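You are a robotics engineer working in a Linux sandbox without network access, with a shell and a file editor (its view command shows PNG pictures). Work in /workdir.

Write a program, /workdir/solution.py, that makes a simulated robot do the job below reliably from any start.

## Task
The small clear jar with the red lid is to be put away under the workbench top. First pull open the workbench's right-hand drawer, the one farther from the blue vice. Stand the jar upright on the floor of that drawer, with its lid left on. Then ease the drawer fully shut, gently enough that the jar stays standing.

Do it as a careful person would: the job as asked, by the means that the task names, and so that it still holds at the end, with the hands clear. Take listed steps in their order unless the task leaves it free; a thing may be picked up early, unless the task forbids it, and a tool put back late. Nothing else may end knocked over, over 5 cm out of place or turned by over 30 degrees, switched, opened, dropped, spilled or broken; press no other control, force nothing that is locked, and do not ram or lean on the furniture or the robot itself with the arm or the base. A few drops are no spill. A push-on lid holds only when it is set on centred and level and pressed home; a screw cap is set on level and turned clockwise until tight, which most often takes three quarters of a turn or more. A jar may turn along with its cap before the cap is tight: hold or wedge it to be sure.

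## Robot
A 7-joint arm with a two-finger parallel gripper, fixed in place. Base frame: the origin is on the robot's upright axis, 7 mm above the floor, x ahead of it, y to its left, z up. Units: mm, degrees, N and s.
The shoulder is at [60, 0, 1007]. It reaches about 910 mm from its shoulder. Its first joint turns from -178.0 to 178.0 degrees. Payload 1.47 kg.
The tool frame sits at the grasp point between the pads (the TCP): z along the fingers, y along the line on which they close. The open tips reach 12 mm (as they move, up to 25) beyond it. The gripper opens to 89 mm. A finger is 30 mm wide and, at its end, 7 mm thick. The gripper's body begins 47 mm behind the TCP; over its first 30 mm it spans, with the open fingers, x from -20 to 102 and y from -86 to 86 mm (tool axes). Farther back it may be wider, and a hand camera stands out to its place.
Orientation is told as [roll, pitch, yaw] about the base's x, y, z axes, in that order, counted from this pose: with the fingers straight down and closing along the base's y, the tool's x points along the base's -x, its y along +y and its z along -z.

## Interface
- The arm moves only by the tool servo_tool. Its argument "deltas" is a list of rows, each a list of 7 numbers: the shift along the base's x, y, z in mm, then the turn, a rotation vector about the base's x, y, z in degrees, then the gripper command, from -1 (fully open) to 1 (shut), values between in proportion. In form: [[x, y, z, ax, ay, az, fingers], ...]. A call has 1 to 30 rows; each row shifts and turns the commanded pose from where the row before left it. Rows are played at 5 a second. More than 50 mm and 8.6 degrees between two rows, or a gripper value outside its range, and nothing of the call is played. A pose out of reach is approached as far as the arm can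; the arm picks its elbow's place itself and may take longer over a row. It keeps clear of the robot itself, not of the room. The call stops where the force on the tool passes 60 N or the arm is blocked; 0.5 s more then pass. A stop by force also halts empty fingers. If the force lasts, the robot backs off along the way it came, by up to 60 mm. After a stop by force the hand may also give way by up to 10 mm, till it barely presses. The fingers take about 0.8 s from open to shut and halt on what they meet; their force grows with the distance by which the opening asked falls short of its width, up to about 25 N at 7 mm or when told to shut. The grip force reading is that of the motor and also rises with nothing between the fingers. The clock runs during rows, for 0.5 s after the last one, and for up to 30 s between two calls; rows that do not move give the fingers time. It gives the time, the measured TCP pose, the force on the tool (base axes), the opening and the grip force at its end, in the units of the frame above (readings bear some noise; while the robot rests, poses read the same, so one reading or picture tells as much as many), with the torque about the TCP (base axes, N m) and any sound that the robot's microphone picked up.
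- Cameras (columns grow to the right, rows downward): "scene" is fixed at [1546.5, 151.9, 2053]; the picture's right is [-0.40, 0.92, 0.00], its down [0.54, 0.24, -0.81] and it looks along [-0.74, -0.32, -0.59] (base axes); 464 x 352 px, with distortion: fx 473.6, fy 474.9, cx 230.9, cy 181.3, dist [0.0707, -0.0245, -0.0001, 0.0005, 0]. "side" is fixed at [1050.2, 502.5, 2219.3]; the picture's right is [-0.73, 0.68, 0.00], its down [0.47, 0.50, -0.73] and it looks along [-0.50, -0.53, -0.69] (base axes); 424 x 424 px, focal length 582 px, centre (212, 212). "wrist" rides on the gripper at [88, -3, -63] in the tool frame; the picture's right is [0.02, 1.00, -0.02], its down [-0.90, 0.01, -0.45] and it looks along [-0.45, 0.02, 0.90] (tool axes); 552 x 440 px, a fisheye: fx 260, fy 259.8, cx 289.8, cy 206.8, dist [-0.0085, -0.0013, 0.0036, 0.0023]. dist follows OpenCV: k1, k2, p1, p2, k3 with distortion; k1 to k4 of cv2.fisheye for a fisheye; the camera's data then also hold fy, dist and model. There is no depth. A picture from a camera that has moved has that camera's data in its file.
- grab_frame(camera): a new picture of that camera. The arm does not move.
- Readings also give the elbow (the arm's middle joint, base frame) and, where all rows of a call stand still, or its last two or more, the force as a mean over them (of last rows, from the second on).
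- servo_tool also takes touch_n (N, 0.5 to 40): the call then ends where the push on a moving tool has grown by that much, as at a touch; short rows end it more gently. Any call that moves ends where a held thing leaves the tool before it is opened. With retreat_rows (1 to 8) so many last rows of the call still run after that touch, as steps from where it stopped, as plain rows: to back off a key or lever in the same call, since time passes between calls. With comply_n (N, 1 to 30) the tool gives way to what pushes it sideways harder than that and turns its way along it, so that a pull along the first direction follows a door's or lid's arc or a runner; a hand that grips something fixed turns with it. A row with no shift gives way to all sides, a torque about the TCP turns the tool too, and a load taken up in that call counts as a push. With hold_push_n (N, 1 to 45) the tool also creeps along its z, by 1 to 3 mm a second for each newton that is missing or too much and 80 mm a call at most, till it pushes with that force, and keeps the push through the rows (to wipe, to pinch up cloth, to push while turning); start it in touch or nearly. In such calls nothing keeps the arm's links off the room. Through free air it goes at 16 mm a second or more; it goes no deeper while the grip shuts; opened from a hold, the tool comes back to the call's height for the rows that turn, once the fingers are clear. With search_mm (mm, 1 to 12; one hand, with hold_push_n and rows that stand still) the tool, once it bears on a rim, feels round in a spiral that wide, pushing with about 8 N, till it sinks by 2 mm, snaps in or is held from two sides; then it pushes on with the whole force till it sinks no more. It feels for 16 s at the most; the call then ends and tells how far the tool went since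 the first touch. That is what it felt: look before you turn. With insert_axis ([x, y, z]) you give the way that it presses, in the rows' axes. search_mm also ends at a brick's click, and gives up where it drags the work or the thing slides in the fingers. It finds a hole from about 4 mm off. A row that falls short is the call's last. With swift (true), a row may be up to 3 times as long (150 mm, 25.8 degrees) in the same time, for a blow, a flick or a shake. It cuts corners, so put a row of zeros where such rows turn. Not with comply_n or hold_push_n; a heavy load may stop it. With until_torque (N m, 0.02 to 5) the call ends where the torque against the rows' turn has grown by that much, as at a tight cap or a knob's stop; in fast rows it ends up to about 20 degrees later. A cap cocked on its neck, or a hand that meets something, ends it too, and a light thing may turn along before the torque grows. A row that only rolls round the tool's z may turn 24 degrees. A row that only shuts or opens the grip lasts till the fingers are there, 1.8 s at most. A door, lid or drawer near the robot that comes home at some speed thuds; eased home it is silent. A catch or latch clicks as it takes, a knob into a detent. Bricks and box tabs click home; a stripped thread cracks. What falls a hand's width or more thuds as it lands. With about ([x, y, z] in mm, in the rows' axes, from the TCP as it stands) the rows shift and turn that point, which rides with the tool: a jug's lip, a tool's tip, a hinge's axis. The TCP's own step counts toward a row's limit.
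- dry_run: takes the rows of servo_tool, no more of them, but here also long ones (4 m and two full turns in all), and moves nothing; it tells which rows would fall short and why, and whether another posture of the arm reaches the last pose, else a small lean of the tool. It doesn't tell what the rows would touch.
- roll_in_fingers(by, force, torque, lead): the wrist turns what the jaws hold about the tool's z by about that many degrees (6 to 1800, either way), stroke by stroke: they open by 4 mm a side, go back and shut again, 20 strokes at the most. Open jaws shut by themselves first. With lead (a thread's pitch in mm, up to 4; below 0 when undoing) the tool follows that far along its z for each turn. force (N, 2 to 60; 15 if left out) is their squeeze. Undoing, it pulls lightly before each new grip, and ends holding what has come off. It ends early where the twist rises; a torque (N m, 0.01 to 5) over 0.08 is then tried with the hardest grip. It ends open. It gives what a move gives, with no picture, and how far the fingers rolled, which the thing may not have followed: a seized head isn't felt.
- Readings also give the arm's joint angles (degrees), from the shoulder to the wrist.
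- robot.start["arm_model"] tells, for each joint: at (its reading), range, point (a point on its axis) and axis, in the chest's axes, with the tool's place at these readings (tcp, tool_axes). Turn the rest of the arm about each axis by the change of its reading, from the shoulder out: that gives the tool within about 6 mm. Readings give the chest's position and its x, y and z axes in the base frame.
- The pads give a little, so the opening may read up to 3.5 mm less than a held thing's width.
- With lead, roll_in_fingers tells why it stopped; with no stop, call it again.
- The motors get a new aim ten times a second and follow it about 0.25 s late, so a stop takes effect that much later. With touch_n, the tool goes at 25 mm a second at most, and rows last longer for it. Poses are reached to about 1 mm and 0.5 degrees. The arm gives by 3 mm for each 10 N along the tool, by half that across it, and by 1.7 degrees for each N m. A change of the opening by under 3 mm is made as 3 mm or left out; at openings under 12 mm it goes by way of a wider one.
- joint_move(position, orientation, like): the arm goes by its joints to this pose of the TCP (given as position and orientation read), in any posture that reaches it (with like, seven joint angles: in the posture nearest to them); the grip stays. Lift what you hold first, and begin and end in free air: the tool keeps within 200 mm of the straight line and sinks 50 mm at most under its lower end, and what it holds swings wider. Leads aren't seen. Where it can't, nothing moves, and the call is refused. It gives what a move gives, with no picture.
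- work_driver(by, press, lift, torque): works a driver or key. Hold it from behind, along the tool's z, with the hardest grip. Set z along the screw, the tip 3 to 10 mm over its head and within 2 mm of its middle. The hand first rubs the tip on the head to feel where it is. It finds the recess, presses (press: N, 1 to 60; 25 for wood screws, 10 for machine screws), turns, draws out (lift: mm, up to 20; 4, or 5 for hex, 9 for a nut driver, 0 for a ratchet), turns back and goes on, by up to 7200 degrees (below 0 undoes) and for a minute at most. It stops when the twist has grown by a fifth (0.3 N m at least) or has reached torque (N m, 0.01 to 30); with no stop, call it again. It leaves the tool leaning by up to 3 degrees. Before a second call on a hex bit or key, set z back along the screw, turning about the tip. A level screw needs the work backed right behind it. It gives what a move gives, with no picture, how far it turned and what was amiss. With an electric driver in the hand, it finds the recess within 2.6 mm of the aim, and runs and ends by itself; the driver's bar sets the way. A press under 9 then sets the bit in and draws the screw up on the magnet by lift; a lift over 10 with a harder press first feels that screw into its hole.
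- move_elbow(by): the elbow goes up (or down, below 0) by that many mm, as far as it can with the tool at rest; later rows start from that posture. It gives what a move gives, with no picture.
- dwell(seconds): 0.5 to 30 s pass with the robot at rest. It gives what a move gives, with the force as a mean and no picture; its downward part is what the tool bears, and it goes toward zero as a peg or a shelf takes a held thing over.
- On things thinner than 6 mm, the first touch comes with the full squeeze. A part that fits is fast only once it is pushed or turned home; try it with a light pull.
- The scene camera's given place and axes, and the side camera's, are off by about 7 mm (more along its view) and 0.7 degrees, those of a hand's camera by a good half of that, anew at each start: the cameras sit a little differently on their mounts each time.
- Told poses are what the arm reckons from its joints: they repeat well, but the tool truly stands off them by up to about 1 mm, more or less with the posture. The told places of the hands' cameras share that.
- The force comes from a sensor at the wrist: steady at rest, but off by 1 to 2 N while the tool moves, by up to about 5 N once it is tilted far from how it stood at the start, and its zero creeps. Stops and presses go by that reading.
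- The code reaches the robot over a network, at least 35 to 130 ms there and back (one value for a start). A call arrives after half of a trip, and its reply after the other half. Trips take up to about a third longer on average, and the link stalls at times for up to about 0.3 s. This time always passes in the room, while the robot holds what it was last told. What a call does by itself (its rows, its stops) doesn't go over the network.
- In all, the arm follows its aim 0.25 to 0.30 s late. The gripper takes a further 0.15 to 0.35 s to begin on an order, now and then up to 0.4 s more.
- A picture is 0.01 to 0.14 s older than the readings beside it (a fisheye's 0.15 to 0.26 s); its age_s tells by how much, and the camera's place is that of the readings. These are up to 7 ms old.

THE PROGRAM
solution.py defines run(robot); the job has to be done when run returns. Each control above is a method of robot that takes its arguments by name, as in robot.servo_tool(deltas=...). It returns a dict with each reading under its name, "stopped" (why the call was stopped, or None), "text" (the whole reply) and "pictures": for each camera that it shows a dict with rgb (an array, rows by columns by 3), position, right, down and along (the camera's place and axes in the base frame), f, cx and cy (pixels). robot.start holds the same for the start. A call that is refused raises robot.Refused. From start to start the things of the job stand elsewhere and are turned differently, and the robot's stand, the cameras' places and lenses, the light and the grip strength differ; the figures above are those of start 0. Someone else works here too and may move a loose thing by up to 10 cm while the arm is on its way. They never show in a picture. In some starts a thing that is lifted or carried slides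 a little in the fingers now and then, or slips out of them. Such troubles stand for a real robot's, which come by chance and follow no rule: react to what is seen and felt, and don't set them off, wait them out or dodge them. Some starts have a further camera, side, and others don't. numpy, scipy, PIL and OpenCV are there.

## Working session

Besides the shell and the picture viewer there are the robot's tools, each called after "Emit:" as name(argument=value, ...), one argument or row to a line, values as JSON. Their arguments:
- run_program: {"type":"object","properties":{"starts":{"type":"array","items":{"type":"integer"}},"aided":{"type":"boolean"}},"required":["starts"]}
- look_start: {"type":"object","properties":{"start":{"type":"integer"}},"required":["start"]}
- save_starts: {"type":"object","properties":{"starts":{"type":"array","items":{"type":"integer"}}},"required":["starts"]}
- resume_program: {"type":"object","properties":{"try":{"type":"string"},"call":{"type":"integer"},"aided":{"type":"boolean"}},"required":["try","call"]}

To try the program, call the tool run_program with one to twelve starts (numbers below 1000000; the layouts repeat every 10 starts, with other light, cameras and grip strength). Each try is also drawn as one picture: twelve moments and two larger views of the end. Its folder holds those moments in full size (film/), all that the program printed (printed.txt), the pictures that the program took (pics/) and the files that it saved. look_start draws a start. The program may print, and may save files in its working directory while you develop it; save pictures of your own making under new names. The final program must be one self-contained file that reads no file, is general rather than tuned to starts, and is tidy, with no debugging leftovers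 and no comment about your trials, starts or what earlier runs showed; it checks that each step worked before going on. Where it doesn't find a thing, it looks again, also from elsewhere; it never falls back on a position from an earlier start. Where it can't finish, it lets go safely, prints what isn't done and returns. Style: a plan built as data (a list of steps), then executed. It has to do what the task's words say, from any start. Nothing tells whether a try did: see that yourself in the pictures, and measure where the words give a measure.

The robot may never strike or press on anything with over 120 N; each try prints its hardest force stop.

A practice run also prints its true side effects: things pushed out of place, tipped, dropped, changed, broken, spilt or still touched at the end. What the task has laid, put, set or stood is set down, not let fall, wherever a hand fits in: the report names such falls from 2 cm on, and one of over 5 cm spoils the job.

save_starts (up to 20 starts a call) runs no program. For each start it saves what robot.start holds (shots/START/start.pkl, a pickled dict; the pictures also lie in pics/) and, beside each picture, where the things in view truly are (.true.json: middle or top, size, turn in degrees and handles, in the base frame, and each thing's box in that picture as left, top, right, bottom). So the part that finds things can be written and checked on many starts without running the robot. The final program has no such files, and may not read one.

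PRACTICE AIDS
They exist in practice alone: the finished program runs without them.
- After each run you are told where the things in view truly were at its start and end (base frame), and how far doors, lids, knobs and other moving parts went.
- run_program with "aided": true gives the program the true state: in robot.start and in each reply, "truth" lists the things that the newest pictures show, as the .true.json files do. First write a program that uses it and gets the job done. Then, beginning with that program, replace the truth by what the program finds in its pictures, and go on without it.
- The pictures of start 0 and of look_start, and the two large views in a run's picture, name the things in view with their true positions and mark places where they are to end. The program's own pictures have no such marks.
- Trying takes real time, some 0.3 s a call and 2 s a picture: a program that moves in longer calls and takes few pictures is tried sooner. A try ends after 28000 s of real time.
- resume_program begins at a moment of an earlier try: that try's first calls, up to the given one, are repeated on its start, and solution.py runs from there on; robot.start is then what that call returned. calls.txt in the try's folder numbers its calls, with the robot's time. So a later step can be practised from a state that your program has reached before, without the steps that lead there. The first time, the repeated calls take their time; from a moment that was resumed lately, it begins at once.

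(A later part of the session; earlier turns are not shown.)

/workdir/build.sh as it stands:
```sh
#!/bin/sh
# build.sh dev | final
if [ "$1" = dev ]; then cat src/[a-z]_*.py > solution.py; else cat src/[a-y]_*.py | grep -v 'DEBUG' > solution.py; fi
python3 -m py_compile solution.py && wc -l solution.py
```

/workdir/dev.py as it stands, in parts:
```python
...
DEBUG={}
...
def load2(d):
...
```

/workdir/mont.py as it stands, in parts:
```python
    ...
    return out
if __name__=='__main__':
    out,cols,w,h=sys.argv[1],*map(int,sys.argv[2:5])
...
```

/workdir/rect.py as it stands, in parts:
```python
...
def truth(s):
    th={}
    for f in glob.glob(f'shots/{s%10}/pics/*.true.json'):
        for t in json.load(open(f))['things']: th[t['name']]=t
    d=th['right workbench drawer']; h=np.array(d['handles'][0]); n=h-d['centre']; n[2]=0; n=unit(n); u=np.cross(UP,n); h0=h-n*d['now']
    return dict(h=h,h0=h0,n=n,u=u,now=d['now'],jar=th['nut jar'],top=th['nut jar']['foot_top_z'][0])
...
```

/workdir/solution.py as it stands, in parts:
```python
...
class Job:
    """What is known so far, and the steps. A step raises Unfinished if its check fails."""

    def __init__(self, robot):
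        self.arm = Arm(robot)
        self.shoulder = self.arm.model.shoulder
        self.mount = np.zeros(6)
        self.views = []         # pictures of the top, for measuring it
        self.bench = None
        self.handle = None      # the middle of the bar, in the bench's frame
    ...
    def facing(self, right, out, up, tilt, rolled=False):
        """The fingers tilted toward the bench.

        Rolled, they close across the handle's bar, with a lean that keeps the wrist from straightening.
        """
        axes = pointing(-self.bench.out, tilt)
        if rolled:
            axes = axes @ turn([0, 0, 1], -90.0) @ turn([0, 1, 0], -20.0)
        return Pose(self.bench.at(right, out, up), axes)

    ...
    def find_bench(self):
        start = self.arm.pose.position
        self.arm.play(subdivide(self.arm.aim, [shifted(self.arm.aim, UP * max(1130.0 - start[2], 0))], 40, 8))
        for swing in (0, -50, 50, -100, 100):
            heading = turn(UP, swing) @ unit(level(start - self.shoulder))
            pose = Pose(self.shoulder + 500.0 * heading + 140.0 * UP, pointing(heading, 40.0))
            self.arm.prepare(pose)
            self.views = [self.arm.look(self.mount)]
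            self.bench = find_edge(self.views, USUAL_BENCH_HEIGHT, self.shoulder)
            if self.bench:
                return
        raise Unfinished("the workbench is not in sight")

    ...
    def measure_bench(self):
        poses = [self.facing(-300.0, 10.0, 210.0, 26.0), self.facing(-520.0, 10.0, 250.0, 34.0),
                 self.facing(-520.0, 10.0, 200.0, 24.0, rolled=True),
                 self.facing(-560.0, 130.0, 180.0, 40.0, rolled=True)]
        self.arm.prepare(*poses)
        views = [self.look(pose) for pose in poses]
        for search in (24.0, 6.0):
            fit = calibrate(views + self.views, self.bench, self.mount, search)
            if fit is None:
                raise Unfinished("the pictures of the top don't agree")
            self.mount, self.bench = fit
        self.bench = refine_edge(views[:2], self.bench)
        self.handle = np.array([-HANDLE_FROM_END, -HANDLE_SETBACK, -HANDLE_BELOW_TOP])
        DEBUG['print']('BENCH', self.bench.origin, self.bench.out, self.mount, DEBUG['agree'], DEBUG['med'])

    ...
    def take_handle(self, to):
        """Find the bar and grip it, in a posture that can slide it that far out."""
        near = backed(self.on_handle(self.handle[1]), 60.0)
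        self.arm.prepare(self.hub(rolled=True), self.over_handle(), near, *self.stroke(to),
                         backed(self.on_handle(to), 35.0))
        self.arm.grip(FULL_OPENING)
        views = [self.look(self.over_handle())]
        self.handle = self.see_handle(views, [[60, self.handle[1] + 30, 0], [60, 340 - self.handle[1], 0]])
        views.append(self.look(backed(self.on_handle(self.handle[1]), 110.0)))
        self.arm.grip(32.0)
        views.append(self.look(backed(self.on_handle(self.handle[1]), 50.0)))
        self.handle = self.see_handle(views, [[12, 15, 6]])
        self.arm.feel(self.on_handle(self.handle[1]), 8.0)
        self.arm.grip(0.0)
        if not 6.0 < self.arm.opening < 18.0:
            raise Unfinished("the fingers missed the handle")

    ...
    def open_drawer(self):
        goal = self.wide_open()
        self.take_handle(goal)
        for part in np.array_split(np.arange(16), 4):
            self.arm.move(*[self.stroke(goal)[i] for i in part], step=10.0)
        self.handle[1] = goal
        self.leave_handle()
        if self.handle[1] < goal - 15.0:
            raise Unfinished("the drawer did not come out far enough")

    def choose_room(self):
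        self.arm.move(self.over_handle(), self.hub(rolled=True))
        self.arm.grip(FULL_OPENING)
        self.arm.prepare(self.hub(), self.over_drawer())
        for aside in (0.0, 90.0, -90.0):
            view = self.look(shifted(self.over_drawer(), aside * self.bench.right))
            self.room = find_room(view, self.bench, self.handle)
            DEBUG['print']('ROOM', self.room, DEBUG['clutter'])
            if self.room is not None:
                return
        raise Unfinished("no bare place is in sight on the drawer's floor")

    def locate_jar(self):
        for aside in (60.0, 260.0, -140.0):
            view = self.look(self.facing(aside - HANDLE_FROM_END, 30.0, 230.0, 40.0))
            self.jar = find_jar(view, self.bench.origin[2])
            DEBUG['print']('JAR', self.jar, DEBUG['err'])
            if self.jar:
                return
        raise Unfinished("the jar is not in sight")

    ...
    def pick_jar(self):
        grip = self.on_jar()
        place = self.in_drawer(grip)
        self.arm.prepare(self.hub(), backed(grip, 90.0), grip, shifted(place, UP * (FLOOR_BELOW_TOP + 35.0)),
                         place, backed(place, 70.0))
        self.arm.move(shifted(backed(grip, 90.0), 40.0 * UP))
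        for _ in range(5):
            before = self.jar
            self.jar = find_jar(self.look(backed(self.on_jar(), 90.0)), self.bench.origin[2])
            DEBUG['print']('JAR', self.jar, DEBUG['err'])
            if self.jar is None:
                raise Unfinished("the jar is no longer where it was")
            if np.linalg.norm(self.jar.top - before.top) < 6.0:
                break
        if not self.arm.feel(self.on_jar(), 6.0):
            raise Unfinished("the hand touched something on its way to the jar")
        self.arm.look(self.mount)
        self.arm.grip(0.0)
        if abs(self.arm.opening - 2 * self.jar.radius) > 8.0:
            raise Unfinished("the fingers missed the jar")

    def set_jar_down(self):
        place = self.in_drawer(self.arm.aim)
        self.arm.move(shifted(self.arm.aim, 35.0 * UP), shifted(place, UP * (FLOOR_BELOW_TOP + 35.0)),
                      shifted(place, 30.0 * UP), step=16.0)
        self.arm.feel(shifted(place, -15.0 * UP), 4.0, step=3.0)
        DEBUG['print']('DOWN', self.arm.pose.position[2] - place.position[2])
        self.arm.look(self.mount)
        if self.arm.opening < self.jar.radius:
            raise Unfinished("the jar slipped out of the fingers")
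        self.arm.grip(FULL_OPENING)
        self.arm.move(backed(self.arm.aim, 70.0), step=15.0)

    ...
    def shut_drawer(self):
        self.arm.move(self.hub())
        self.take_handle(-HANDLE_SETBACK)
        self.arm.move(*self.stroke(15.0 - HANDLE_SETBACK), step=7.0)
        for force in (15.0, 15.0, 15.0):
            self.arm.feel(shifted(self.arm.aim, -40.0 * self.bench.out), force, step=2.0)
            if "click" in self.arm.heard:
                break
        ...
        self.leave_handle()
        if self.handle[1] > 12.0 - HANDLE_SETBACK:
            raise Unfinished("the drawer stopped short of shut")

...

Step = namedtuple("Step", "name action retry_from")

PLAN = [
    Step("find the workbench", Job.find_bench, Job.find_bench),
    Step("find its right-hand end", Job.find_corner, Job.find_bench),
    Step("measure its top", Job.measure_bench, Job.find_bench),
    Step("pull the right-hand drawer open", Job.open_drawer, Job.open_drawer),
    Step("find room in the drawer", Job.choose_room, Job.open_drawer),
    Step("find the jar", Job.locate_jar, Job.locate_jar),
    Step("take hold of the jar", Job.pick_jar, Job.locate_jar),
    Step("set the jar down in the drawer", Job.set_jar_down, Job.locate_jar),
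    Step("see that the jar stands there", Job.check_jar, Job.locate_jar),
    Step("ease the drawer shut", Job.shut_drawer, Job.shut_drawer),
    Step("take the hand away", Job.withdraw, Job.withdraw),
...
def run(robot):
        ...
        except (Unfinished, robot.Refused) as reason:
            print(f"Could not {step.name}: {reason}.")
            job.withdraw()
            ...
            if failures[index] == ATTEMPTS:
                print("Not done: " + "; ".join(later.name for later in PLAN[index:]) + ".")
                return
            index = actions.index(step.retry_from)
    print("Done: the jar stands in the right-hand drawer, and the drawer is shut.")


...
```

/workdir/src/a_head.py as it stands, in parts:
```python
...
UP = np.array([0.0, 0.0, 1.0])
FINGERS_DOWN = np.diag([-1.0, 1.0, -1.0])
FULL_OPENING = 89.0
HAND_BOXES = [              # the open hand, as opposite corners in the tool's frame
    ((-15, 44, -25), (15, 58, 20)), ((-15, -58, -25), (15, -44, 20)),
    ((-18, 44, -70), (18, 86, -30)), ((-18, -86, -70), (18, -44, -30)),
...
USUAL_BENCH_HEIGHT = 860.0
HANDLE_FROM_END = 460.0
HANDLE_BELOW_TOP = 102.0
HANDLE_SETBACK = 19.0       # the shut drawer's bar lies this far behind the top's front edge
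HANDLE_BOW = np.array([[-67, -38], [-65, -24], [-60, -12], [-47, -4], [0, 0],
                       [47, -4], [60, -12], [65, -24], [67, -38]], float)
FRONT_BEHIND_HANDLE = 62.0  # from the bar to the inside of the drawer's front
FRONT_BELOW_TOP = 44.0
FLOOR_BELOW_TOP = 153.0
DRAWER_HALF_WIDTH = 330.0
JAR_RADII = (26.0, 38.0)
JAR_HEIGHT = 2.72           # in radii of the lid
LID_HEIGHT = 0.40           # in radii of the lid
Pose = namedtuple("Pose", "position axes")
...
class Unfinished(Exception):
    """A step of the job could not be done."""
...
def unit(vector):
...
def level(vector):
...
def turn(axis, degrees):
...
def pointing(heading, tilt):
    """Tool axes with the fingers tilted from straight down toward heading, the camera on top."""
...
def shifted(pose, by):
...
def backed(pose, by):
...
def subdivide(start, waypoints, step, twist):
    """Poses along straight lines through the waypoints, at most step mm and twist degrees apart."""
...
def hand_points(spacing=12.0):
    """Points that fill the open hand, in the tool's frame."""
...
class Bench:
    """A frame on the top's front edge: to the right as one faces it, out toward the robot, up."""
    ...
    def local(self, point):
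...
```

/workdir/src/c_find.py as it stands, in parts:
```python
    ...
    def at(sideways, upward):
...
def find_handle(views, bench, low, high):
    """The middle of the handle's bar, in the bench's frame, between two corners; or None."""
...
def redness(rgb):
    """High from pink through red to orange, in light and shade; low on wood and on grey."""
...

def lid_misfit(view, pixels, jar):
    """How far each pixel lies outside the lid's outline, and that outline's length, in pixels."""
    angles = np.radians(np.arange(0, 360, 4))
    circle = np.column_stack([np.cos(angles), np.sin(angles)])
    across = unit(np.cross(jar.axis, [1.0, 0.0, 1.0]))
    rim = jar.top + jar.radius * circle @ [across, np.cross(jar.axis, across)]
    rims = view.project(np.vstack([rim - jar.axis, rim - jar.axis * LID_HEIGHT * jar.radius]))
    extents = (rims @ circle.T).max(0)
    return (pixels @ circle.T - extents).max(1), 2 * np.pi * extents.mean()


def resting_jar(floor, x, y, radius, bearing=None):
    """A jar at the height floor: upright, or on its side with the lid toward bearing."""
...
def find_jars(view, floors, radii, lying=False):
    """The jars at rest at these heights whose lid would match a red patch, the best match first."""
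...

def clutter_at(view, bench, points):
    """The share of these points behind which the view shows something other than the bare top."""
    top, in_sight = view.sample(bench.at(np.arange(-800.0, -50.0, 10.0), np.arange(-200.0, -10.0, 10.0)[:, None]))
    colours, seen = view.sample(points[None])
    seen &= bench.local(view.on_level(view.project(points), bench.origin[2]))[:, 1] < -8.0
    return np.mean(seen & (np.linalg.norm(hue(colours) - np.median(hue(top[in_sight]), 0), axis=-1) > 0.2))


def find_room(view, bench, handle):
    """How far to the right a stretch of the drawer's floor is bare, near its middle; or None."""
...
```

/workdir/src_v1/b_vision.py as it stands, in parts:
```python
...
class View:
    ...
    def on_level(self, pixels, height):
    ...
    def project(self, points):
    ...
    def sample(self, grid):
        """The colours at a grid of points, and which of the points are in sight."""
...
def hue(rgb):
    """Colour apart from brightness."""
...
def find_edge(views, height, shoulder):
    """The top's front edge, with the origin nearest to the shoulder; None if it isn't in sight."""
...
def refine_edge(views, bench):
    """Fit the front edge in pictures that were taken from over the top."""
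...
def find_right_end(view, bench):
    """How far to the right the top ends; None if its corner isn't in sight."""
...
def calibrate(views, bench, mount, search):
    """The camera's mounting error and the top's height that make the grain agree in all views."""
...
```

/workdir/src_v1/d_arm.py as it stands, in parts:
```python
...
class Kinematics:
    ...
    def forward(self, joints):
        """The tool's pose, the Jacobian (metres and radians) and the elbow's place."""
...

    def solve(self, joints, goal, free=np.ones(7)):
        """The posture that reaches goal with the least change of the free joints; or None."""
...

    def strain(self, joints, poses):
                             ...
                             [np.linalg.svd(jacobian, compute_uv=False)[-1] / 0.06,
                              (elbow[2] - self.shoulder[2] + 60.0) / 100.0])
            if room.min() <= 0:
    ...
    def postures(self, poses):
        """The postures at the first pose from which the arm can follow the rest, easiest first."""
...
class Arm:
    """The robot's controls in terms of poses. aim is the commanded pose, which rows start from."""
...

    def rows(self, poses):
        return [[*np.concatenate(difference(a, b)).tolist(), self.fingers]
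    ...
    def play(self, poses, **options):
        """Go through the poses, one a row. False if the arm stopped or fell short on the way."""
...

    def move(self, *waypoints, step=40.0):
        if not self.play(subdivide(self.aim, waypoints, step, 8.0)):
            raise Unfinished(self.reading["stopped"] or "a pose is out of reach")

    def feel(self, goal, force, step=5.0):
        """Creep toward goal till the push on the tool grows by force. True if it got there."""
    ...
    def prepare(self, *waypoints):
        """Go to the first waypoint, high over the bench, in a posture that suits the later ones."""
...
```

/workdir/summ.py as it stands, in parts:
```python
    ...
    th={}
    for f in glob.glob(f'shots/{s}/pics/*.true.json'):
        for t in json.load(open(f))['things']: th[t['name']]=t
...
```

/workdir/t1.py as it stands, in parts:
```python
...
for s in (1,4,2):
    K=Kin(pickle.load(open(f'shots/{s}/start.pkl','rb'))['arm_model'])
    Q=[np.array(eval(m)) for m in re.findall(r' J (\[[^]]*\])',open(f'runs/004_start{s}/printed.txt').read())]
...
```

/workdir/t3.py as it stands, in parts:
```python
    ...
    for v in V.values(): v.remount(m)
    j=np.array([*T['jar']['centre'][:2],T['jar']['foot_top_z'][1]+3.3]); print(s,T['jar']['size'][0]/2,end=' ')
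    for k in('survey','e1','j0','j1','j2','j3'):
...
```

```bash
cd /workdir && python3 - <<'E'
p='src/c_find.py'; s=open(p).read()
s=s.replace('''def clutter_at(''','''def lid_in_place(view, jar):
    """Whether the view still shows red where the jar's lid should be."""
    colours, seen = view.sample(lid_rim(jar, 0.7)[None] - 4.0 * jar.axis)
    DEBUG['inplace'] = np.mean((redness(colours) > 0.27) | ~seen)
    return np.mean((redness(colours) > 0.27) | ~seen) > 0.85


def clutter_at(''')
s=s.replace('''def lid_misfit(view, pixels, jar):
    """How far each pixel lies outside the lid's outline, and that outline's length, in pixels."""
    angles = np.radians(np.arange(0, 360, 4))
    circle = np.column_stack([np.cos(angles), np.sin(angles)])
    across = unit(np.cross(jar.axis, [1.0, 0.0, 1.0]))
    rim = jar.top + jar.radius * circle @ [across, np.cross(jar.axis, across)]
    rims = view.project(np.vstack([rim - jar.axis, rim - jar.axis * LID_HEIGHT * jar.radius]))
    extents = (rims @ circle.T).max(0)
    return (pixels @ circle.T - extents).max(1), 2 * np.pi * extents.mean()
''','''def lid_rim(jar, scale=1.0):
    across = unit(np.cross(jar.axis, [1.0, 0.0, 1.0]))
    return jar.top + scale * jar.radius * CIRCLE @ [across, np.cross(jar.axis, across)]


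def lid_misfit(view, pixels, jar):
    """How far each pixel lies outside the lid's outline, and that outline's length, in pixels."""
    rim = lid_rim(jar)
    rims = view.project(np.vstack([rim - jar.axis, rim - jar.axis * LID_HEIGHT * jar.radius]))
    extents = (rims @ CIRCLE.T).max(0)
    return (pixels @ CIRCLE.T - extents).max(1), 2 * np.pi * extents.mean()
''')
s=s.replace('''    top, in_sight = view.sample(bench.at(np.arange(-800.0, -50.0, 10.0), np.arange(-200.0, -10.0, 10.0)[:, None]))
    colours, seen = view.sample(points[None])
    seen &= bench.local(view.on_level(view.project(points), bench.origin[2]))[:, 1] < -8.0
    return np.mean(seen & (np.linalg.norm(hue(colours) - np.median(hue(top[in_sight]), 0), axis=-1) > 0.2))
''','''    colours, seen = view.sample(bench.at(np.arange(-800, -50, 10), np.arange(-200, -10, 10)[:, None]))
    wood = np.median(hue(colours[seen]), 0)
    colours, seen = view.sample(points[None])
    seen &= bench.local(view.on_level(view.project(points), bench.origin[2]))[:, 1] < -8.0
    return np.sum(seen & (np.linalg.norm(hue(colours) - wood, axis=-1) > 0.2))
''').replace('"""The share of these points behind which the view shows something other than the bare top."""','"""At how many of these points the view shows something other than the bare top."""')
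open(p,'w').write(s)
p='src/a_head.py'; s=open(p).read()
s=s.replace('''FINGERS_DOWN =''','''CIRCLE = np.array([[np.cos(angle), np.sin(angle)] for angle in np.radians(range(0, 360, 4))])
FINGERS_DOWN =''')
s=s.replace('''FULL_OPENING = 89.0
''','''FULL_OPENING = 89.0
BAR_OPENING = 32.0          # wide enough for the handle's bar, narrow enough to go behind it
''')
open(p,'w').write(s)

p='src/d_arm.py'; s=open(p).read()
s=s.replace('''    def solve(self''','''    def reaches(self, pose):
        """Whether the wrist, which stands 76 mm off the tool's axis, is near enough to the shoulder."""
        x, y, z = (backed(pose, 247.0).position - self.shoulder) @ pose.axes
        return np.hypot(np.hypot(x, y) - 76.0, z) < 622.0

    def solve(self''')
s=s.replace('''    def move(self, *waypoints, step=40.0):
        if not self.play(subdivide(self.aim, waypoints, step, 8.0)):
''','''    def travel(self, *waypoints, step=40.0):
        return self.play(subdivide(self.aim, waypoints, step, 8.0))

    def move(self, *waypoints, step=40.0):
        if not self.travel(*waypoints, step=step):
''')
s=s.replace('''    def rows(self''','''    def holds(self, width):
        return self.fingers == 1.0 and 0.6 * width < self.opening < width + 8.0

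    def rows(self''')
open(p,'w').write(s)
E
cat > src/e_job.py <<'E'


# ---------------------------------------------------------------- the job

class Job:
    """What is known so far, and the steps. A step raises Unfinished if its check fails."""

    def __init__(self, robot):
        self.arm = Arm(robot)
        self.shoulder = self.arm.model.shoulder
        self.hand = hand_points()
        self.mount = np.zeros(6)
        self.views = []         # early pictures of the top, for measuring it
        self.bench = None
        self.handle = None      # the middle of the bar, in the bench's frame
        self.stiff = False      # whether the drawer has resisted more than the pads could hold
        self.room = None        # how far to the right the jar is to stand
        self.radii = JAR_RADII
        self.jar = None         # where it was last seen at rest
        self.grip = None        # the tool's pose as it took the jar there

    # Poses

    def facing(self, right, out, up, tilt, rolled=False):
        """The fingers tilted toward the bench.

        Rolled, they close across the bar, and lean aside so that the wrist never comes straight.
        """
        axes = pointing(-self.bench.out, tilt)
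        if rolled:
            axes = axes @ turn([0, 0, 1], -90.0) @ turn([0, 1, 0], -20.0)
        return Pose(self.bench.at(right, out, up), axes)

    def hub(self, rolled=False):
        return self.facing(-HANDLE_FROM_END, 30.0, 230.0, 25.0, rolled)

    def over_handle(self, aside=0.0):
        return self.facing(self.handle[0] - 90.0 + aside, max(190.0, self.handle[1]), 120.0, 35.0, True)

    def over_drawer(self, aside=0.0):
        return self.facing(self.handle[0] + aside, 150.0, 140.0, 32.0)

    def over_top(self, aside=0.0):
        return self.facing(self.handle[0] + 60.0 + aside, 30.0, 230.0, 40.0)

    def on_handle(self, out, from_below):
        """The grip on the bar. From above, the top's overhang keeps it nearly level at first."""
        tilt = 128.0 if from_below else np.interp(out + HANDLE_SETBACK, [10, 90, 200], [78, 50, 30])
        return backed(self.facing(self.handle[0], out, self.handle[2], tilt, rolled=True), 7.0)

    def clearance(self, pose):
        """How far the open hand stays from the top and from the drawer's front, floor and sides."""
        right, out, up = self.bench.local(pose.position + self.hand @ pose.axes.T).T
        inside = np.minimum(self.handle[1] - FRONT_BEHIND_HANDLE - out,
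                            DRAWER_HALF_WIDTH - np.abs(right - self.handle[0]))
        return min(np.maximum(out, up).min(), np.maximum(inside, up + FRONT_BELOW_TOP).min(),
                   up.min() + FLOOR_BELOW_TOP)

    def choose_grip(self, view):
        """A grip under the lid that is in reach, steep to the jar and clear of other things."""
        point, upright = self.jar.top - 33.0 * self.jar.axis, self.jar.axis[2] > 0.5
        ahead = unit(level(point - self.shoulder)) if upright else -UP
        frame = np.column_stack([ahead, np.cross(self.jar.axis, ahead), self.jar.axis])
        options = []
        for swing, tilt in product(range(-45, 46, 15), range(26, 87, 3)):
            grip = backed(Pose(point, frame @ pointing(turn(UP, swing)[:, 0], tilt)), 8.0)
            clearance = min(self.clearance(backed(grip, by)) for by in (0.0, 40.0, 90.0))
            if clearance > 6.0 and self.arm.model.reaches(grip):
                points = grip.position + self.hand @ grip.axes.T
                clutter = clutter_at(view, self.bench, points[self.bench.local(points)[:, 2] < 85.0])
                options.append((tilt + 0.3 * abs(swing) + 0.2 * clutter - 2 * min(clearance, 15.0), grip))
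                DEBUG.setdefault('opts', []).append((round(options[-1][0]), swing, tilt, round(clearance), int(clutter)))
        DEBUG['print']('GRIPS', sorted(DEBUG.pop('opts', []))[:6])
        return min(options, key=lambda option: option[0])[1] if options else None

    def standing(self, outs, up):
        """The roomiest pose in which the present grip stands the jar at one of outs, on the level up."""
        tilt = np.degrees(np.arccos(-self.grip.axes[:, 2] @ self.jar.axis))
        up += JAR_HEIGHT * self.jar.radius + (self.grip.position - self.jar.top) @ self.jar.axis
        return max((self.facing(self.room, out, up, tilt) for out in outs), key=self.clearance)

    def carry_route(self):
        """From the grip into the drawer; or onto the top, if the hand doesn't fit in as it is."""
        place = self.standing(np.arange(self.jar.radius + 20.0, 200.0, 3.0), -FLOOR_BELOW_TOP)
        DEBUG['print']('PLACE', self.bench.local(place.position), self.clearance(place))
        if self.clearance(place) < 6.0:
            place = self.standing([-65.0], 0.0)
        height = self.bench.origin[2] + JAR_HEIGHT * self.jar.radius + 10.0
        return [*(shifted(pose, UP * (height - pose.position[2])) for pose in (self.grip, place)), place]

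    # Looking

    def look(self, pose):
        self.arm.move(pose)
        return self.arm.look(self.mount)

    def see_handle(self, views, leeway):
        found = find_handle(views, self.bench, self.handle - leeway, self.handle + leeway)
        DEBUG['print']('HANDLE', found, DEBUG['ev'])
        if found is None:
            raise Unfinished("the handle is not where it was expected")
        self.handle = found

    def search_handle(self):
        right, _, up = self.handle
        for aside in (0.0, 120.0, -100.0):
            view = self.look(self.over_handle(aside))
            found = find_handle([view], self.bench, [right - 75, -30, up], [right + 75, 380, up])
            DEBUG['print']('HANDLE', found, DEBUG['ev'])
            if found is not None:
                self.handle = found
                return view
        raise Unfinished("the handle is not in sight")

    def see_jar(self, view, lying=False):
        """Whether the view shows the jar on the top or in the drawer; if so, note where."""
        top = self.bench.origin[2]
        for jar in find_jars(view, (top, top - FLOOR_BELOW_TOP), self.radii, lying):
            _, out, up = self.bench.local(jar.top - jar.radius * jar.axis)
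            DEBUG['print']('JAR', jar.top, jar.axis, round(jar.radius, 1), self.bench.local(jar.top), round(DEBUG['err'], 2))
            if -400.0 < out < 0.0 if up > 0 else -60.0 < out < self.handle[1] - FRONT_BEHIND_HANDLE:
                self.jar = jar
                return True
        DEBUG['print']('JAR none', lying)
        return False

    def jar_is_stowed(self):
        return self.jar.axis[2] > 0.5 and self.jar.top[2] < self.bench.origin[2]

    # Working the drawer

    def take_handle(self, to, from_below=False):
        """Find the bar and grip it, in a posture that can slide it that far out."""
        stroke = [self.on_handle(out, from_below) for out in np.linspace(self.handle[1], to, 12)]
        self.arm.prepare(self.hub(rolled=True), self.over_handle(), backed(stroke[0], 110.0),
                         *stroke, backed(stroke[-1], 40.0))
        self.arm.grip(BAR_OPENING)
        views = [self.search_handle()]
        views += [self.look(backed(self.on_handle(self.handle[1], from_below), by)) for by in (110.0, 50.0)]
        self.see_handle(views, [12.0, 15.0, 3.0])
        self.arm.feel(self.on_handle(self.handle[1], from_below), 8.0)
        self.arm.grip(0.0)
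        if not self.arm.holds(BAR_WIDTH):
            raise Unfinished("the fingers missed the handle")

    def slide_handle(self, to, from_below=False):
        """Slide the bar that far out, giving way up or down so that the load is square to the fingers."""
        lift, stages = 0.0, int(abs(to - self.handle[1]) / 40.0) + 1
        for out in np.linspace(self.handle[1], to, stages + 1)[1:]:
            self.arm.move(shifted(self.on_handle(out, from_below), lift * UP), step=7.0)
            if not self.arm.holds(BAR_WIDTH):
                self.stiff = True
                raise Unfinished("the handle slipped out of the fingers")
            self.handle[1] = out
            _, drag, load = self.bench.axes @ self.arm.reading["force"]
            lift += 0.12 * (load - 0.7 * drag * self.arm.aim.axes[2, 2])

    def press_home(self):
        """Creep on till the catch has clicked, or the push has grown as at the drawer's stop."""
        drag, clicked = self.bench.out @ self.arm.reading["force"], False
        for _ in range(12):
            self.arm.move(shifted(self.arm.aim, -4.0 * self.bench.out), step=1.5)
            if clicked or self.bench.out @ self.arm.reading["force"] > drag + 18.0:
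                return True
            clicked = "click" in self.arm.heard
        return False

    def leave_handle(self):
        """Let go of the bar and see how far out it stands."""
        self.arm.grip(BAR_OPENING)
        views = [self.look(backed(self.arm.aim, 40.0))]
        self.arm.move(backed(self.arm.aim, 50.0))
        self.see_handle(views + [self.look(self.over_handle())], [0.0, 36.0, 0.0])
        self.arm.move(self.hub(rolled=True))

    # The steps

    def find_bench(self):
        start = self.arm.pose.position
        self.arm.travel(shifted(self.arm.aim, UP * max(self.shoulder[2] + 120.0 - start[2], 0.0)))
        for swing in (0, -50, 50, -100, 100):
            heading = turn(UP, swing) @ unit(level(start - self.shoulder))
            self.arm.prepare(Pose(self.shoulder + 520.0 * heading + 140.0 * UP, pointing(heading, 38.0)))
            self.views = [self.arm.look(self.mount)]
            self.bench = find_edge(self.views, USUAL_BENCH_HEIGHT, self.shoulder)
            if self.bench:
                return
        raise Unfinished("the workbench is not in sight")

    def find_corner(self):
        for right in (50.0, 200.0, -120.0, 330.0):
            view = self.look(self.facing(right, 10.0, 250.0, 32.0))
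            rough = find_edge([view], self.bench.origin[2], self.shoulder)
            edge = rough and refine_edge([view], rough)
            end = edge and find_right_end(view, edge)
            if end is not None:
                self.views.append(view)
                self.bench = Bench(edge.at(end, 0.0), edge.out)
                return
        raise Unfinished("the top's right-hand corner is not in sight")

    def measure_bench(self):
        poses = [self.facing(-300.0, 10.0, 210.0, 26.0), self.facing(-520.0, 10.0, 250.0, 34.0),
                 self.facing(-520.0, 10.0, 200.0, 24.0, True), self.facing(-560.0, 130.0, 180.0, 40.0, True)]
        self.arm.prepare(*poses)
        views = [self.look(pose) for pose in poses]
        for search in (24.0, 6.0):
            fit = calibrate(views + self.views, self.bench, self.mount, search)
            if fit is None:
                raise Unfinished("the pictures of the top don't agree")
            self.mount, self.bench = fit
        self.bench = refine_edge(views[:2], self.bench)
        self.handle = np.array([-HANDLE_FROM_END, -HANDLE_SETBACK, -HANDLE_BELOW_TOP])
        DEBUG['print']('BENCH', self.bench.origin, self.bench.out, self.mount, DEBUG['agree'], DEBUG['med'])

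    def open_drawer(self):
        if self.stiff and self.handle[1] < OVERHANG_CLEARED:
            self.take_handle(OVERHANG_CLEARED + 60.0, from_below=True)
            self.slide_handle(OVERHANG_CLEARED + 60.0, from_below=True)
            self.leave_handle()
        wide = np.clip(self.bench.local(self.shoulder)[1] - 330.0, 280.0, 320.0)
        self.take_handle(wide)
        self.slide_handle(wide)
        self.leave_handle()
        if self.handle[1] < wide - 25.0:
            raise Unfinished("the drawer did not come out far enough")

    def choose_room(self):
        self.arm.grip(FULL_OPENING)
        self.arm.prepare(self.hub(), self.over_drawer(), self.over_top())
        for aside in (0.0, 90.0, -90.0):
            self.room = find_room(self.look(self.over_drawer(aside)), self.bench, self.handle)
            DEBUG['print']('ROOM', self.room, DEBUG.get('clutter'))
            if self.room is not None:
                return
        raise Unfinished("no bare place is in sight on the drawer's floor")

    def locate_jar(self):
        poses = [self.over_top(), self.over_top(200.0), self.over_top(-200.0), self.over_drawer()]
        for lying, pose in product((False, True), poses):
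            view = self.look(pose)
            if self.see_jar(view, lying):
                self.grip = self.choose_grip(view)
                self.arm.move(self.hub())
                return
        raise Unfinished("the jar is not in sight")

    def take_jar(self):
        if self.grip is None:
            raise Unfinished("the hand can't get at the jar")
        route = self.carry_route()
        over_jar = shifted(backed(self.grip, 90.0), route[0].position - self.grip.position)
        self.arm.prepare(Pose(self.hub().position, self.grip.axes), over_jar, backed(self.grip, 90.0),
                         self.grip, *route, backed(route[-1], 70.0), self.over_drawer())
        self.arm.move(over_jar)
        for _ in range(4):
            before, view = self.jar, self.look(backed(self.grip, 90.0))
            if not self.see_jar(view, lying=before.axis[2] < 0.5):
                raise Unfinished("the jar is no longer where it was")
            self.grip = self.choose_grip(view)
            if self.grip is None:
                raise Unfinished("the hand can't get at the jar")
            if np.linalg.norm(self.jar.top - before.top) < 6.0:
                break
        self.arm.move(backed(self.grip, 70.0))
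        if not self.arm.feel(self.grip, 6.0):
            raise Unfinished("the hand touched something on its way to the jar")
        if not lid_in_place(self.arm.look(self.mount), self.jar):
            raise Unfinished("the jar is not between the fingers")
        DEBUG['print']('INPLACE', DEBUG['inplace'])
        self.arm.grip(0.0)
        if not self.arm.holds(2 * self.jar.radius):
            raise Unfinished("the fingers missed the jar")
        self.radii = (self.jar.radius - 3.0, self.jar.radius + 3.0)

    def set_jar_down(self):
        *route, place = self.carry_route()
        self.arm.move(*route, shifted(place, 40.0 * UP), step=15.0)
        self.arm.feel(shifted(place, -15.0 * UP), 4.0, step=3.0)
        DEBUG['print']('DOWN', self.arm.pose.position[2] - place.position[2])
        if not self.arm.holds(2 * self.jar.radius):
            raise Unfinished("the jar slipped out of the fingers")
        if not -12.0 < self.arm.pose.position[2] - place.position[2] < 22.0:
            raise Unfinished("the jar did not touch down where the floor should be")
        self.arm.grip(FULL_OPENING)
        self.withdraw()

    def check_jar(self):
        for aside in (0.0, 90.0, -90.0):
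            if self.see_jar(self.look(self.over_drawer(aside))) and self.jar_is_stowed():
                self.arm.move(self.hub())
                return
        raise Unfinished("the jar does not stand in the drawer yet")

    def shut_drawer(self):
        from_below = self.stiff and self.handle[1] < OVERHANG_CLEARED
        self.take_handle(-HANDLE_SETBACK, from_below)
        self.slide_handle(min(12.0 - HANDLE_SETBACK, self.handle[1]), from_below)
        home = self.press_home()
        self.leave_handle()
        if not home or self.handle[1] > 12.0 - HANDLE_SETBACK:
            self.stiff = True
            raise Unfinished("the drawer stopped short of shut")

    def withdraw(self):
        """Let go, putting a held jar back where it came from, and take the hand up and clear."""
        if self.handle is None:
            return
        if self.jar and self.arm.holds(2 * self.jar.radius):
            lifted = self.carry_route()[0]
            rise = UP * (lifted.position[2] - self.arm.aim.position[2])
            self.arm.travel(shifted(self.arm.aim, rise), lifted, step=15.0)
            self.arm.feel(shifted(self.arm.aim, -220.0 * UP), 4.0)
            self.arm.grip(FULL_OPENING)
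        elif self.arm.opening < BAR_OPENING - 3.0:
            self.arm.grip(BAR_OPENING)
        away = backed(self.arm.aim, 70.0)
        self.arm.travel(away, step=15.0)
        rise = 140.0 - self.bench.local(self.arm.aim.position)[2]
        self.arm.travel(shifted(self.arm.aim, UP * max(rise, 0.0)))


Step = namedtuple("Step", "name action retry_from")

PLAN = [
    Step("find the workbench", Job.find_bench, Job.find_bench),
    Step("find its right-hand end", Job.find_corner, Job.find_bench),
    Step("measure its top", Job.measure_bench, Job.find_bench),
    Step("pull the right-hand drawer open", Job.open_drawer, Job.open_drawer),
    Step("find room in the drawer", Job.choose_room, Job.open_drawer),
    Step("find the jar", Job.locate_jar, Job.choose_room),
    Step("take hold of the jar", Job.take_jar, Job.choose_room),
    Step("set the jar down in the drawer", Job.set_jar_down, Job.choose_room),
    Step("see the jar standing there", Job.check_jar, Job.choose_room),
    Step("ease the drawer shut", Job.shut_drawer, Job.shut_drawer),
]
ATTEMPTS = 4


def run(robot):
    job, index = Job(robot), 0
    actions, failures = [step.action for step in PLAN], [0] * len(PLAN)
    while index < len(PLAN):
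        step = PLAN[index]
        DEBUG['step'](step.name, job)
        try:
            step.action(job)
            index += 1
        except (Unfinished, robot.Refused) as reason:
            print(f"Could not {step.name}: {reason}.")
            job.withdraw()
            failures[index] += 1
            if failures[index] == ATTEMPTS:
                print("Not done: " + "; ".join(later.name for later in PLAN[index:]) + ".")
                return
            index = actions.index(step.retry_from)
    print("Done: the jar stands in the right-hand drawer, and the drawer is shut.")
E
python3 - <<'E'
p='/workdir/src/a_head.py'; s=open(p).read()
s=s.replace('''HANDLE_BOW =''','''OVERHANG_CLEARED = 60.0     # this far out, a finger can get behind the bar from above
BAR_WIDTH = 11.0
HANDLE_BOW =''')
open(p,'w').write(s)
E
cat > sim.py <<'E'
from dev import *
DEBUG['print']=lambda *a:None
class R: pass
def mk(s):
    th={}
    for f in glob.glob(f'shots/{s}/pics/*.true.json'):
        for t in json.load(open(f))['things']: th[t['name']]=t
    d=th['right workbench drawer']; h=np.array(d['handles'][0]); n=unit(level(h-d['centre'])); u=np.cross(UP,n); h0=h-n*d['now']
    j=th['nut jar']; b=Bench(level(h0+n*16+u*460)+UP*j['foot_top_z'][0],n)
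    r=R(); r.start=pickle.load(open(f'shots/{s}/start.pkl','rb')); J=Job(r); J.bench=b; J.handle=np.array([-460,-19+d['now'],-102.]); J.jar=resting_jar(b.origin[2],*j['centre'][:2],j['size'][0]/2-.6); J.room=-460
    return J
def ev(J,name,*w):
    t=time.time(); m=J.arm.model; poses=subdivide(w[0],w,35,12); P=m.postures(poses)
    out=''
    if P:
        q=P[0]; Q=[];S=[];E=[]
        for p in poses: q=m.solve(q,p); Q.append(q); f=m.forward(q); S.append(np.linalg.svd(f[1])[1][-1]); E.append(f[2][2])
        out=f'{np.min(Q,0).round()} {np.max(Q,0).round()} s{min(S):.3f} e{min(E):.0f}'
    print('  ',name,' '.join('%d:%.3g'%p for p in sorted(DEBUG['post'],key=lambda p:p[1])[:3]),'|',out)
if __name__=='__main__':
  for s in range(10):
    J=mk(s); J.handle[1]=-19
    st=[J.on_handle(o,True) for o in np.linspace(-19,120,12)]
    ev(J,'below',J.hub(True),J.over_handle(),backed(st[0],110),*st,backed(st[-1],90),J.over_handle())
  for d in sorted(glob.glob('runs/00[67]*')):
    V=load2(d); J=mk(int(d.split('start')[1])%10); v,v2=[v for v in V if 'take hold' in v.tag][-2:]; J.bench=v.bench; J.handle=v.handle; J.room=v.handle[0]
    J.see_jar(v); DEBUG['print']=lambda *a:print(*a,end=' '); t=time.time(); print(d[5:],end=' '); J.grip=J.choose_grip(v); J.carry_route(); print(lid_in_place(v2,J.jar),DEBUG['inplace'],round(time.time()-t,1)); DEBUG['print']=lambda *a:None
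E
python3 sim.py
```

```text
   below -75:inf -60:inf -45:inf | 
   below -75:inf -60:inf -45:inf | 
   below -15:4.51e+03 0:6.9e+03 -30:3.34e+04 | [  48.  -18.  -15.   89. -138.   32.  -69.] [ 65.  89.  14. 157. -25. 141. 119.] s0.125 e960
   below -75:inf -60:inf -45:inf | 
   below -75:inf -60:inf -45:inf | 
   below -75:inf -60:inf -45:inf | 
   below -15:8.71e+04 0:1.18e+05 -30:2.32e+09 | [ -27.  -18.  -15.   91. -117.   47.  -53.] [ -2.  90.  26. 155. -32. 135. 120.] s0.136 e953
   below 0:1.18e+06 15:3.53e+07 -15:1.36e+13 | [ -23.  -10.   -6.   84. -124.   49.  -53.] [  6.  91.  31. 147. -31. 137. 112.] s0.139 e950
   below -75:inf -60:inf -45:inf | 
   below -75:inf -60:inf -45:inf | 
006_start20 GRIPS [(14, 0, 44, 30, 0), (17, 0, 47, 30, 0), (20, 0, 50, 30, 0), (22, -15, 47, 30, 0), (22, 15, 47, 30, 0), (23, 0, 53, 30, 0)] PLACE [-439.8   68.3  -97.7] 30.480376103360072 True 1.0 0.1
006_start22 GRIPS [(-4, 0, 26, 33, 0), (-1, 0, 29, 32, 0), (0, -15, 26, 33, 0), (0, 15, 26, 33, 0), (2, 0, 32, 32, 0), (4, -15, 29, 32, 0)] PLACE [-472.8   98.6  -95.6] 27.923911643149665 True 1.0 0.1
006_start26 GRIPS [(-4, 0, 26, 39, 1), (-1, 0, 29, 39, 1), (0, 15, 26, 39, 0), (1, -15, 26, 39, 1), (2, 0, 32, 38, 1), (4, -15, 29, 39, 1)] PLACE [-460.    85.9  -89.4] 14.549103544919262 True 1.0 0.1
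006_start28 GRIPS [(-4, 0, 26, 41, 1), (-1, 0, 29, 40, 2), (1, -15, 26, 41, 1), (1, 15, 26, 41, 2), (2, 0, 32, 40, 2), (4, -15, 29, 40, 2)] PLACE [-455.5   86.5  -87.7] 16.307189780886233 True 0.9555555555555556 0.1
007_start21 GRIPS [(-4, 0, 26, 38, 0), (-1, 0, 29, 37, 0), (0, 15, 26, 38, 0), (1, -15, 26, 38, 1), (2, 0, 32, 37, 0), (4, -15, 29, 37, 1)] PLACE [-448.8   97.3  -90.9] 28.43411527077989 True 1.0 0.1
007_start23 GRIPS [(2, 0, 32, 28, 0), (5, 0, 35, 27, 0), (6, -15, 32, 28, 0), (6, 15, 32, 28, 0), (8, 0, 38, 27, 0), (10, -15, 35, 27, 0)] PLACE [-460.8   87.9 -100.6] 27.517776489138782 True 1.0 0.1
007_start24 GRIPS [(-4, 0, 26, 28, 0), (-1, 0, 29, 28, 0), (0, -15, 26, 28, 0), (0, 15, 26, 28, 0), (2, 0, 32, 28, 0), (4, -15, 29, 28, 0)] PLACE [-466.  100. -100.] 28.429642481295218 True 1.0 0.1
007_start25 GRIPS [(-4, 0, 26, 32, 0), (-1, 0, 29, 31, 0), (0, -15, 26, 32, 0), (0, 15, 26, 32, 0), (2, 0, 32, 31, 0), (4, -15, 29, 31, 0)] PLACE [-450.3  101.2  -96.6] 31.867594358752058 True 1.0 0.1
007_start27 GRIPS [(3, 0, 26, 31, 35), (4, -15, 26, 31, 16), (5, -30, 26, 31, 2), (6, 0, 29, 30, 36), (7, -15, 29, 30, 16), (8, -30, 29, 30, 2)] PLACE [-468.2   85.8  -97.8] 15.153799775384186 True 1.0 0.1
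007_start29 GRIPS [(11, 0, 41, 35, 0), (14, 0, 44, 35, 0), (17, 0, 47, 35, 0), (19, -15, 44, 35, 2), (19, 15, 44, 35, 1), (20, 0, 50, 35, 0)] PLACE [-460.    78.9  -93.2] 34.880074878458345 True 1.0 0.1
007_start30 GRIPS [(14, 0, 44, 30, 0), (17, 0, 47, 30, 0), (20, 0, 50, 30, 0), (22, -15, 47, 30, 0), (22, 15, 47, 30, 2), (23, 0, 53, 30, 0)] PLACE [-454.8   68.2  -98.2] 30.027063674193187 True 1.0 0.1
007_start31 GRIPS [(-4, 0, 26, 38, 0), (-1, 0, 29, 37, 0), (0, -15, 26, 38, 0), (1, 15, 26, 38, 1), (2, 0, 32, 37, 0), (4, -15, 29, 37, 0)] PLACE [-450.2  100.4  -90.6] 29.25552640444738 True 1.0 0.1
007_start32 GRIPS [(-4, 0, 26, 33, 0), (-1, 0, 29, 33, 0), (0, -15, 26, 33, 0), (0, 15, 26, 33, 0), (2, 0, 32, 32, 0), (4, -15, 29, 33, 1)] PLACE [-466.   104.6  -95.5] 32.9117519595236 True 1.0 0.1
007_start33 GRIPS [(2, 0, 32, 28, 0), (5, 0, 35, 27, 0), (6, -15, 32, 28, 0), (6, 15, 32, 28, 0), (8, 0, 38, 27, 0), (10, -15, 35, 27, 0)] PLACE [-445.8   87.9 -100.5] 27.607770781474187 True 1.0 0.1
007_start34 GRIPS [(-4, 0, 26, 28, 0), (-1, 0, 29, 28, 0), (0, -15, 26, 28, 0), (0, 15, 26, 28, 0), (2, 0, 32, 28, 0), (4, -15, 29, 28, 0)] PLACE [-466.  100. -100.] 28.494838403314134 True 1.0 0.1
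007_start35 GRIPS [(-4, 0, 26, 32, 0), (-1, 0, 29, 32, 0), (0, -15, 26, 32, 0), (0, 15, 26, 32, 0), (2, 0, 32, 31, 0), (4, -15, 29, 32, 0)] PLACE [-463.   101.3  -96.4] 32.012984008068884 True 1.0 0.1
```

```bash
cd /workdir && python3 - <<'E'
p='src/d_arm.py'; s=open(p).read()
s=s.replace("(elbow[2] - self.shoulder[2] + 60.0) / 100.0","(elbow[2] - self.shoulder[2] + 130.0) / 130.0")
open(p,'w').write(s)
p='src/e_job.py'; s=open(p).read()
s=s.replace("tilt = 128.0 if","tilt = 124.0 if").replace("0.2 * clutter","0.4 * clutter")
s=s.replace('''    def jar_is_stowed(self):
        return self.jar.axis[2] > 0.5 and self.jar.top[2] < self.bench.origin[2]
''','''    # Conditions

    def jar_is_stowed(self):
        return self.jar.axis[2] > 0.5 and self.jar.top[2] < self.bench.origin[2]

    def jar_needs_placing(self):
        return self.grip is not None or not self.jar_is_stowed()

    def handle_needs_hooking(self):
        return self.stiff and self.handle[1] < OVERHANG_CLEARED
''')
s=s.replace('''    def open_drawer(self):
        if self.stiff and self.handle[1] < OVERHANG_CLEARED:
            self.take_handle(OVERHANG_CLEARED + 60.0, from_below=True)
            self.slide_handle(OVERHANG_CLEARED + 60.0, from_below=True)
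            self.leave_handle()
''','''    def free_drawer(self):
        self.take_handle(2 * OVERHANG_CLEARED, from_below=True)
        self.slide_handle(2 * OVERHANG_CLEARED, from_below=True)
        self.leave_handle()

    def open_drawer(self):
''')
s=s.replace("from_below = self.stiff and self.handle[1] < OVERHANG_CLEARED","from_below = self.handle_needs_hooking()")
s=s.replace('''Step = namedtuple("Step", "name action retry_from")''','''Step = namedtuple("Step", "name action retry_from needed", defaults=[lambda job: True])''')
s=s.replace('''    Step("pull the right-hand drawer open", Job.open_drawer, Job.open_drawer),
''','''    Step("hook the stiff drawer from below", Job.free_drawer, Job.free_drawer, Job.handle_needs_hooking),
    Step("pull the right-hand drawer open", Job.open_drawer, Job.free_drawer),
''')
s=s.replace("Job.take_jar, Job.choose_room)","Job.take_jar, Job.choose_room, Job.jar_needs_placing)").replace("Job.set_jar_down, Job.choose_room)","Job.set_jar_down, Job.choose_room, Job.jar_needs_placing)")
s=s.replace('''        DEBUG['step'](step.name, job)
        try:
            step.action(job)
''','''        try:
            if step.needed(job):
                DEBUG['step'](step.name, job)
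                step.action(job)
''')
open(p,'w').write(s)
E
python3 sim.py | head -10; sh build.sh dev
```

```text
   below 0:13.8 15:14.2 30:17.7 | [ -70.   -1.  -10.   76. -126.   46.  -56.] [-44.  91.  14. 140. -30. 126. 107.] s0.124 e947
   below 0:5.7 -15:6.6 15:7.3 | [ -44.  -11.   -3.   89. -135.   40.  -59.] [-20.  88.  28. 150. -30. 138. 111.] s0.139 e967
   below -15:3.5 -30:4.2 0:4.2 | [  48.  -18.  -15.   94. -139.   32.  -69.] [ 65.  84.  14. 158. -25. 139. 118.] s0.123 e984
   below 0:7.2 15:8.5 -15:9.1 | [ -76.   -7.   -6.   83. -132.   42.  -59.] [-54.  89.  21. 146. -30. 133. 110.] s0.137 e961
   below 0:5.5 15:6.4 -15:6.9 | [ -78.   -6.   -6.   82. -134.   41.  -61.] [-59.  87.  18. 145. -29. 132. 109.] s0.129 e968
   below 0:7.3 15:8.3 -15:9.6 | [ -69.   -5.   -7.   81. -131.   44.  -59.] [-48.  89.  18. 144. -30. 131. 109.] s0.133 e961
   below -15:4.1 0:4.2 -30:5.3 | [ -26.  -18.  -15.   97. -119.   47.  -53.] [ -1.  86.  26. 156. -32. 132. 119.] s0.136 e977
   below 0:4 -15:4.7 15:4.9 | [ -22.  -10.   -5.   91. -125.   49.  -53.] [  6.  86.  31. 147. -31. 134. 111.] s0.146 e975
   below 30:1.26e+03 15:1.52e+03 45:1.66e+03 | [  21.   19.   -5.   53. -106.   82.  -28.] [ 70. 101.  39. 111. -42. 130.  86.] s0.076 e900
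   below 15:15.6 0:16 30:18.9 | [ -85.    1.   -2.   72. -136.   46.  -55.] [-58.  92.  27. 138. -36. 132. 102.] s0.114 e947
1017 solution.py
```

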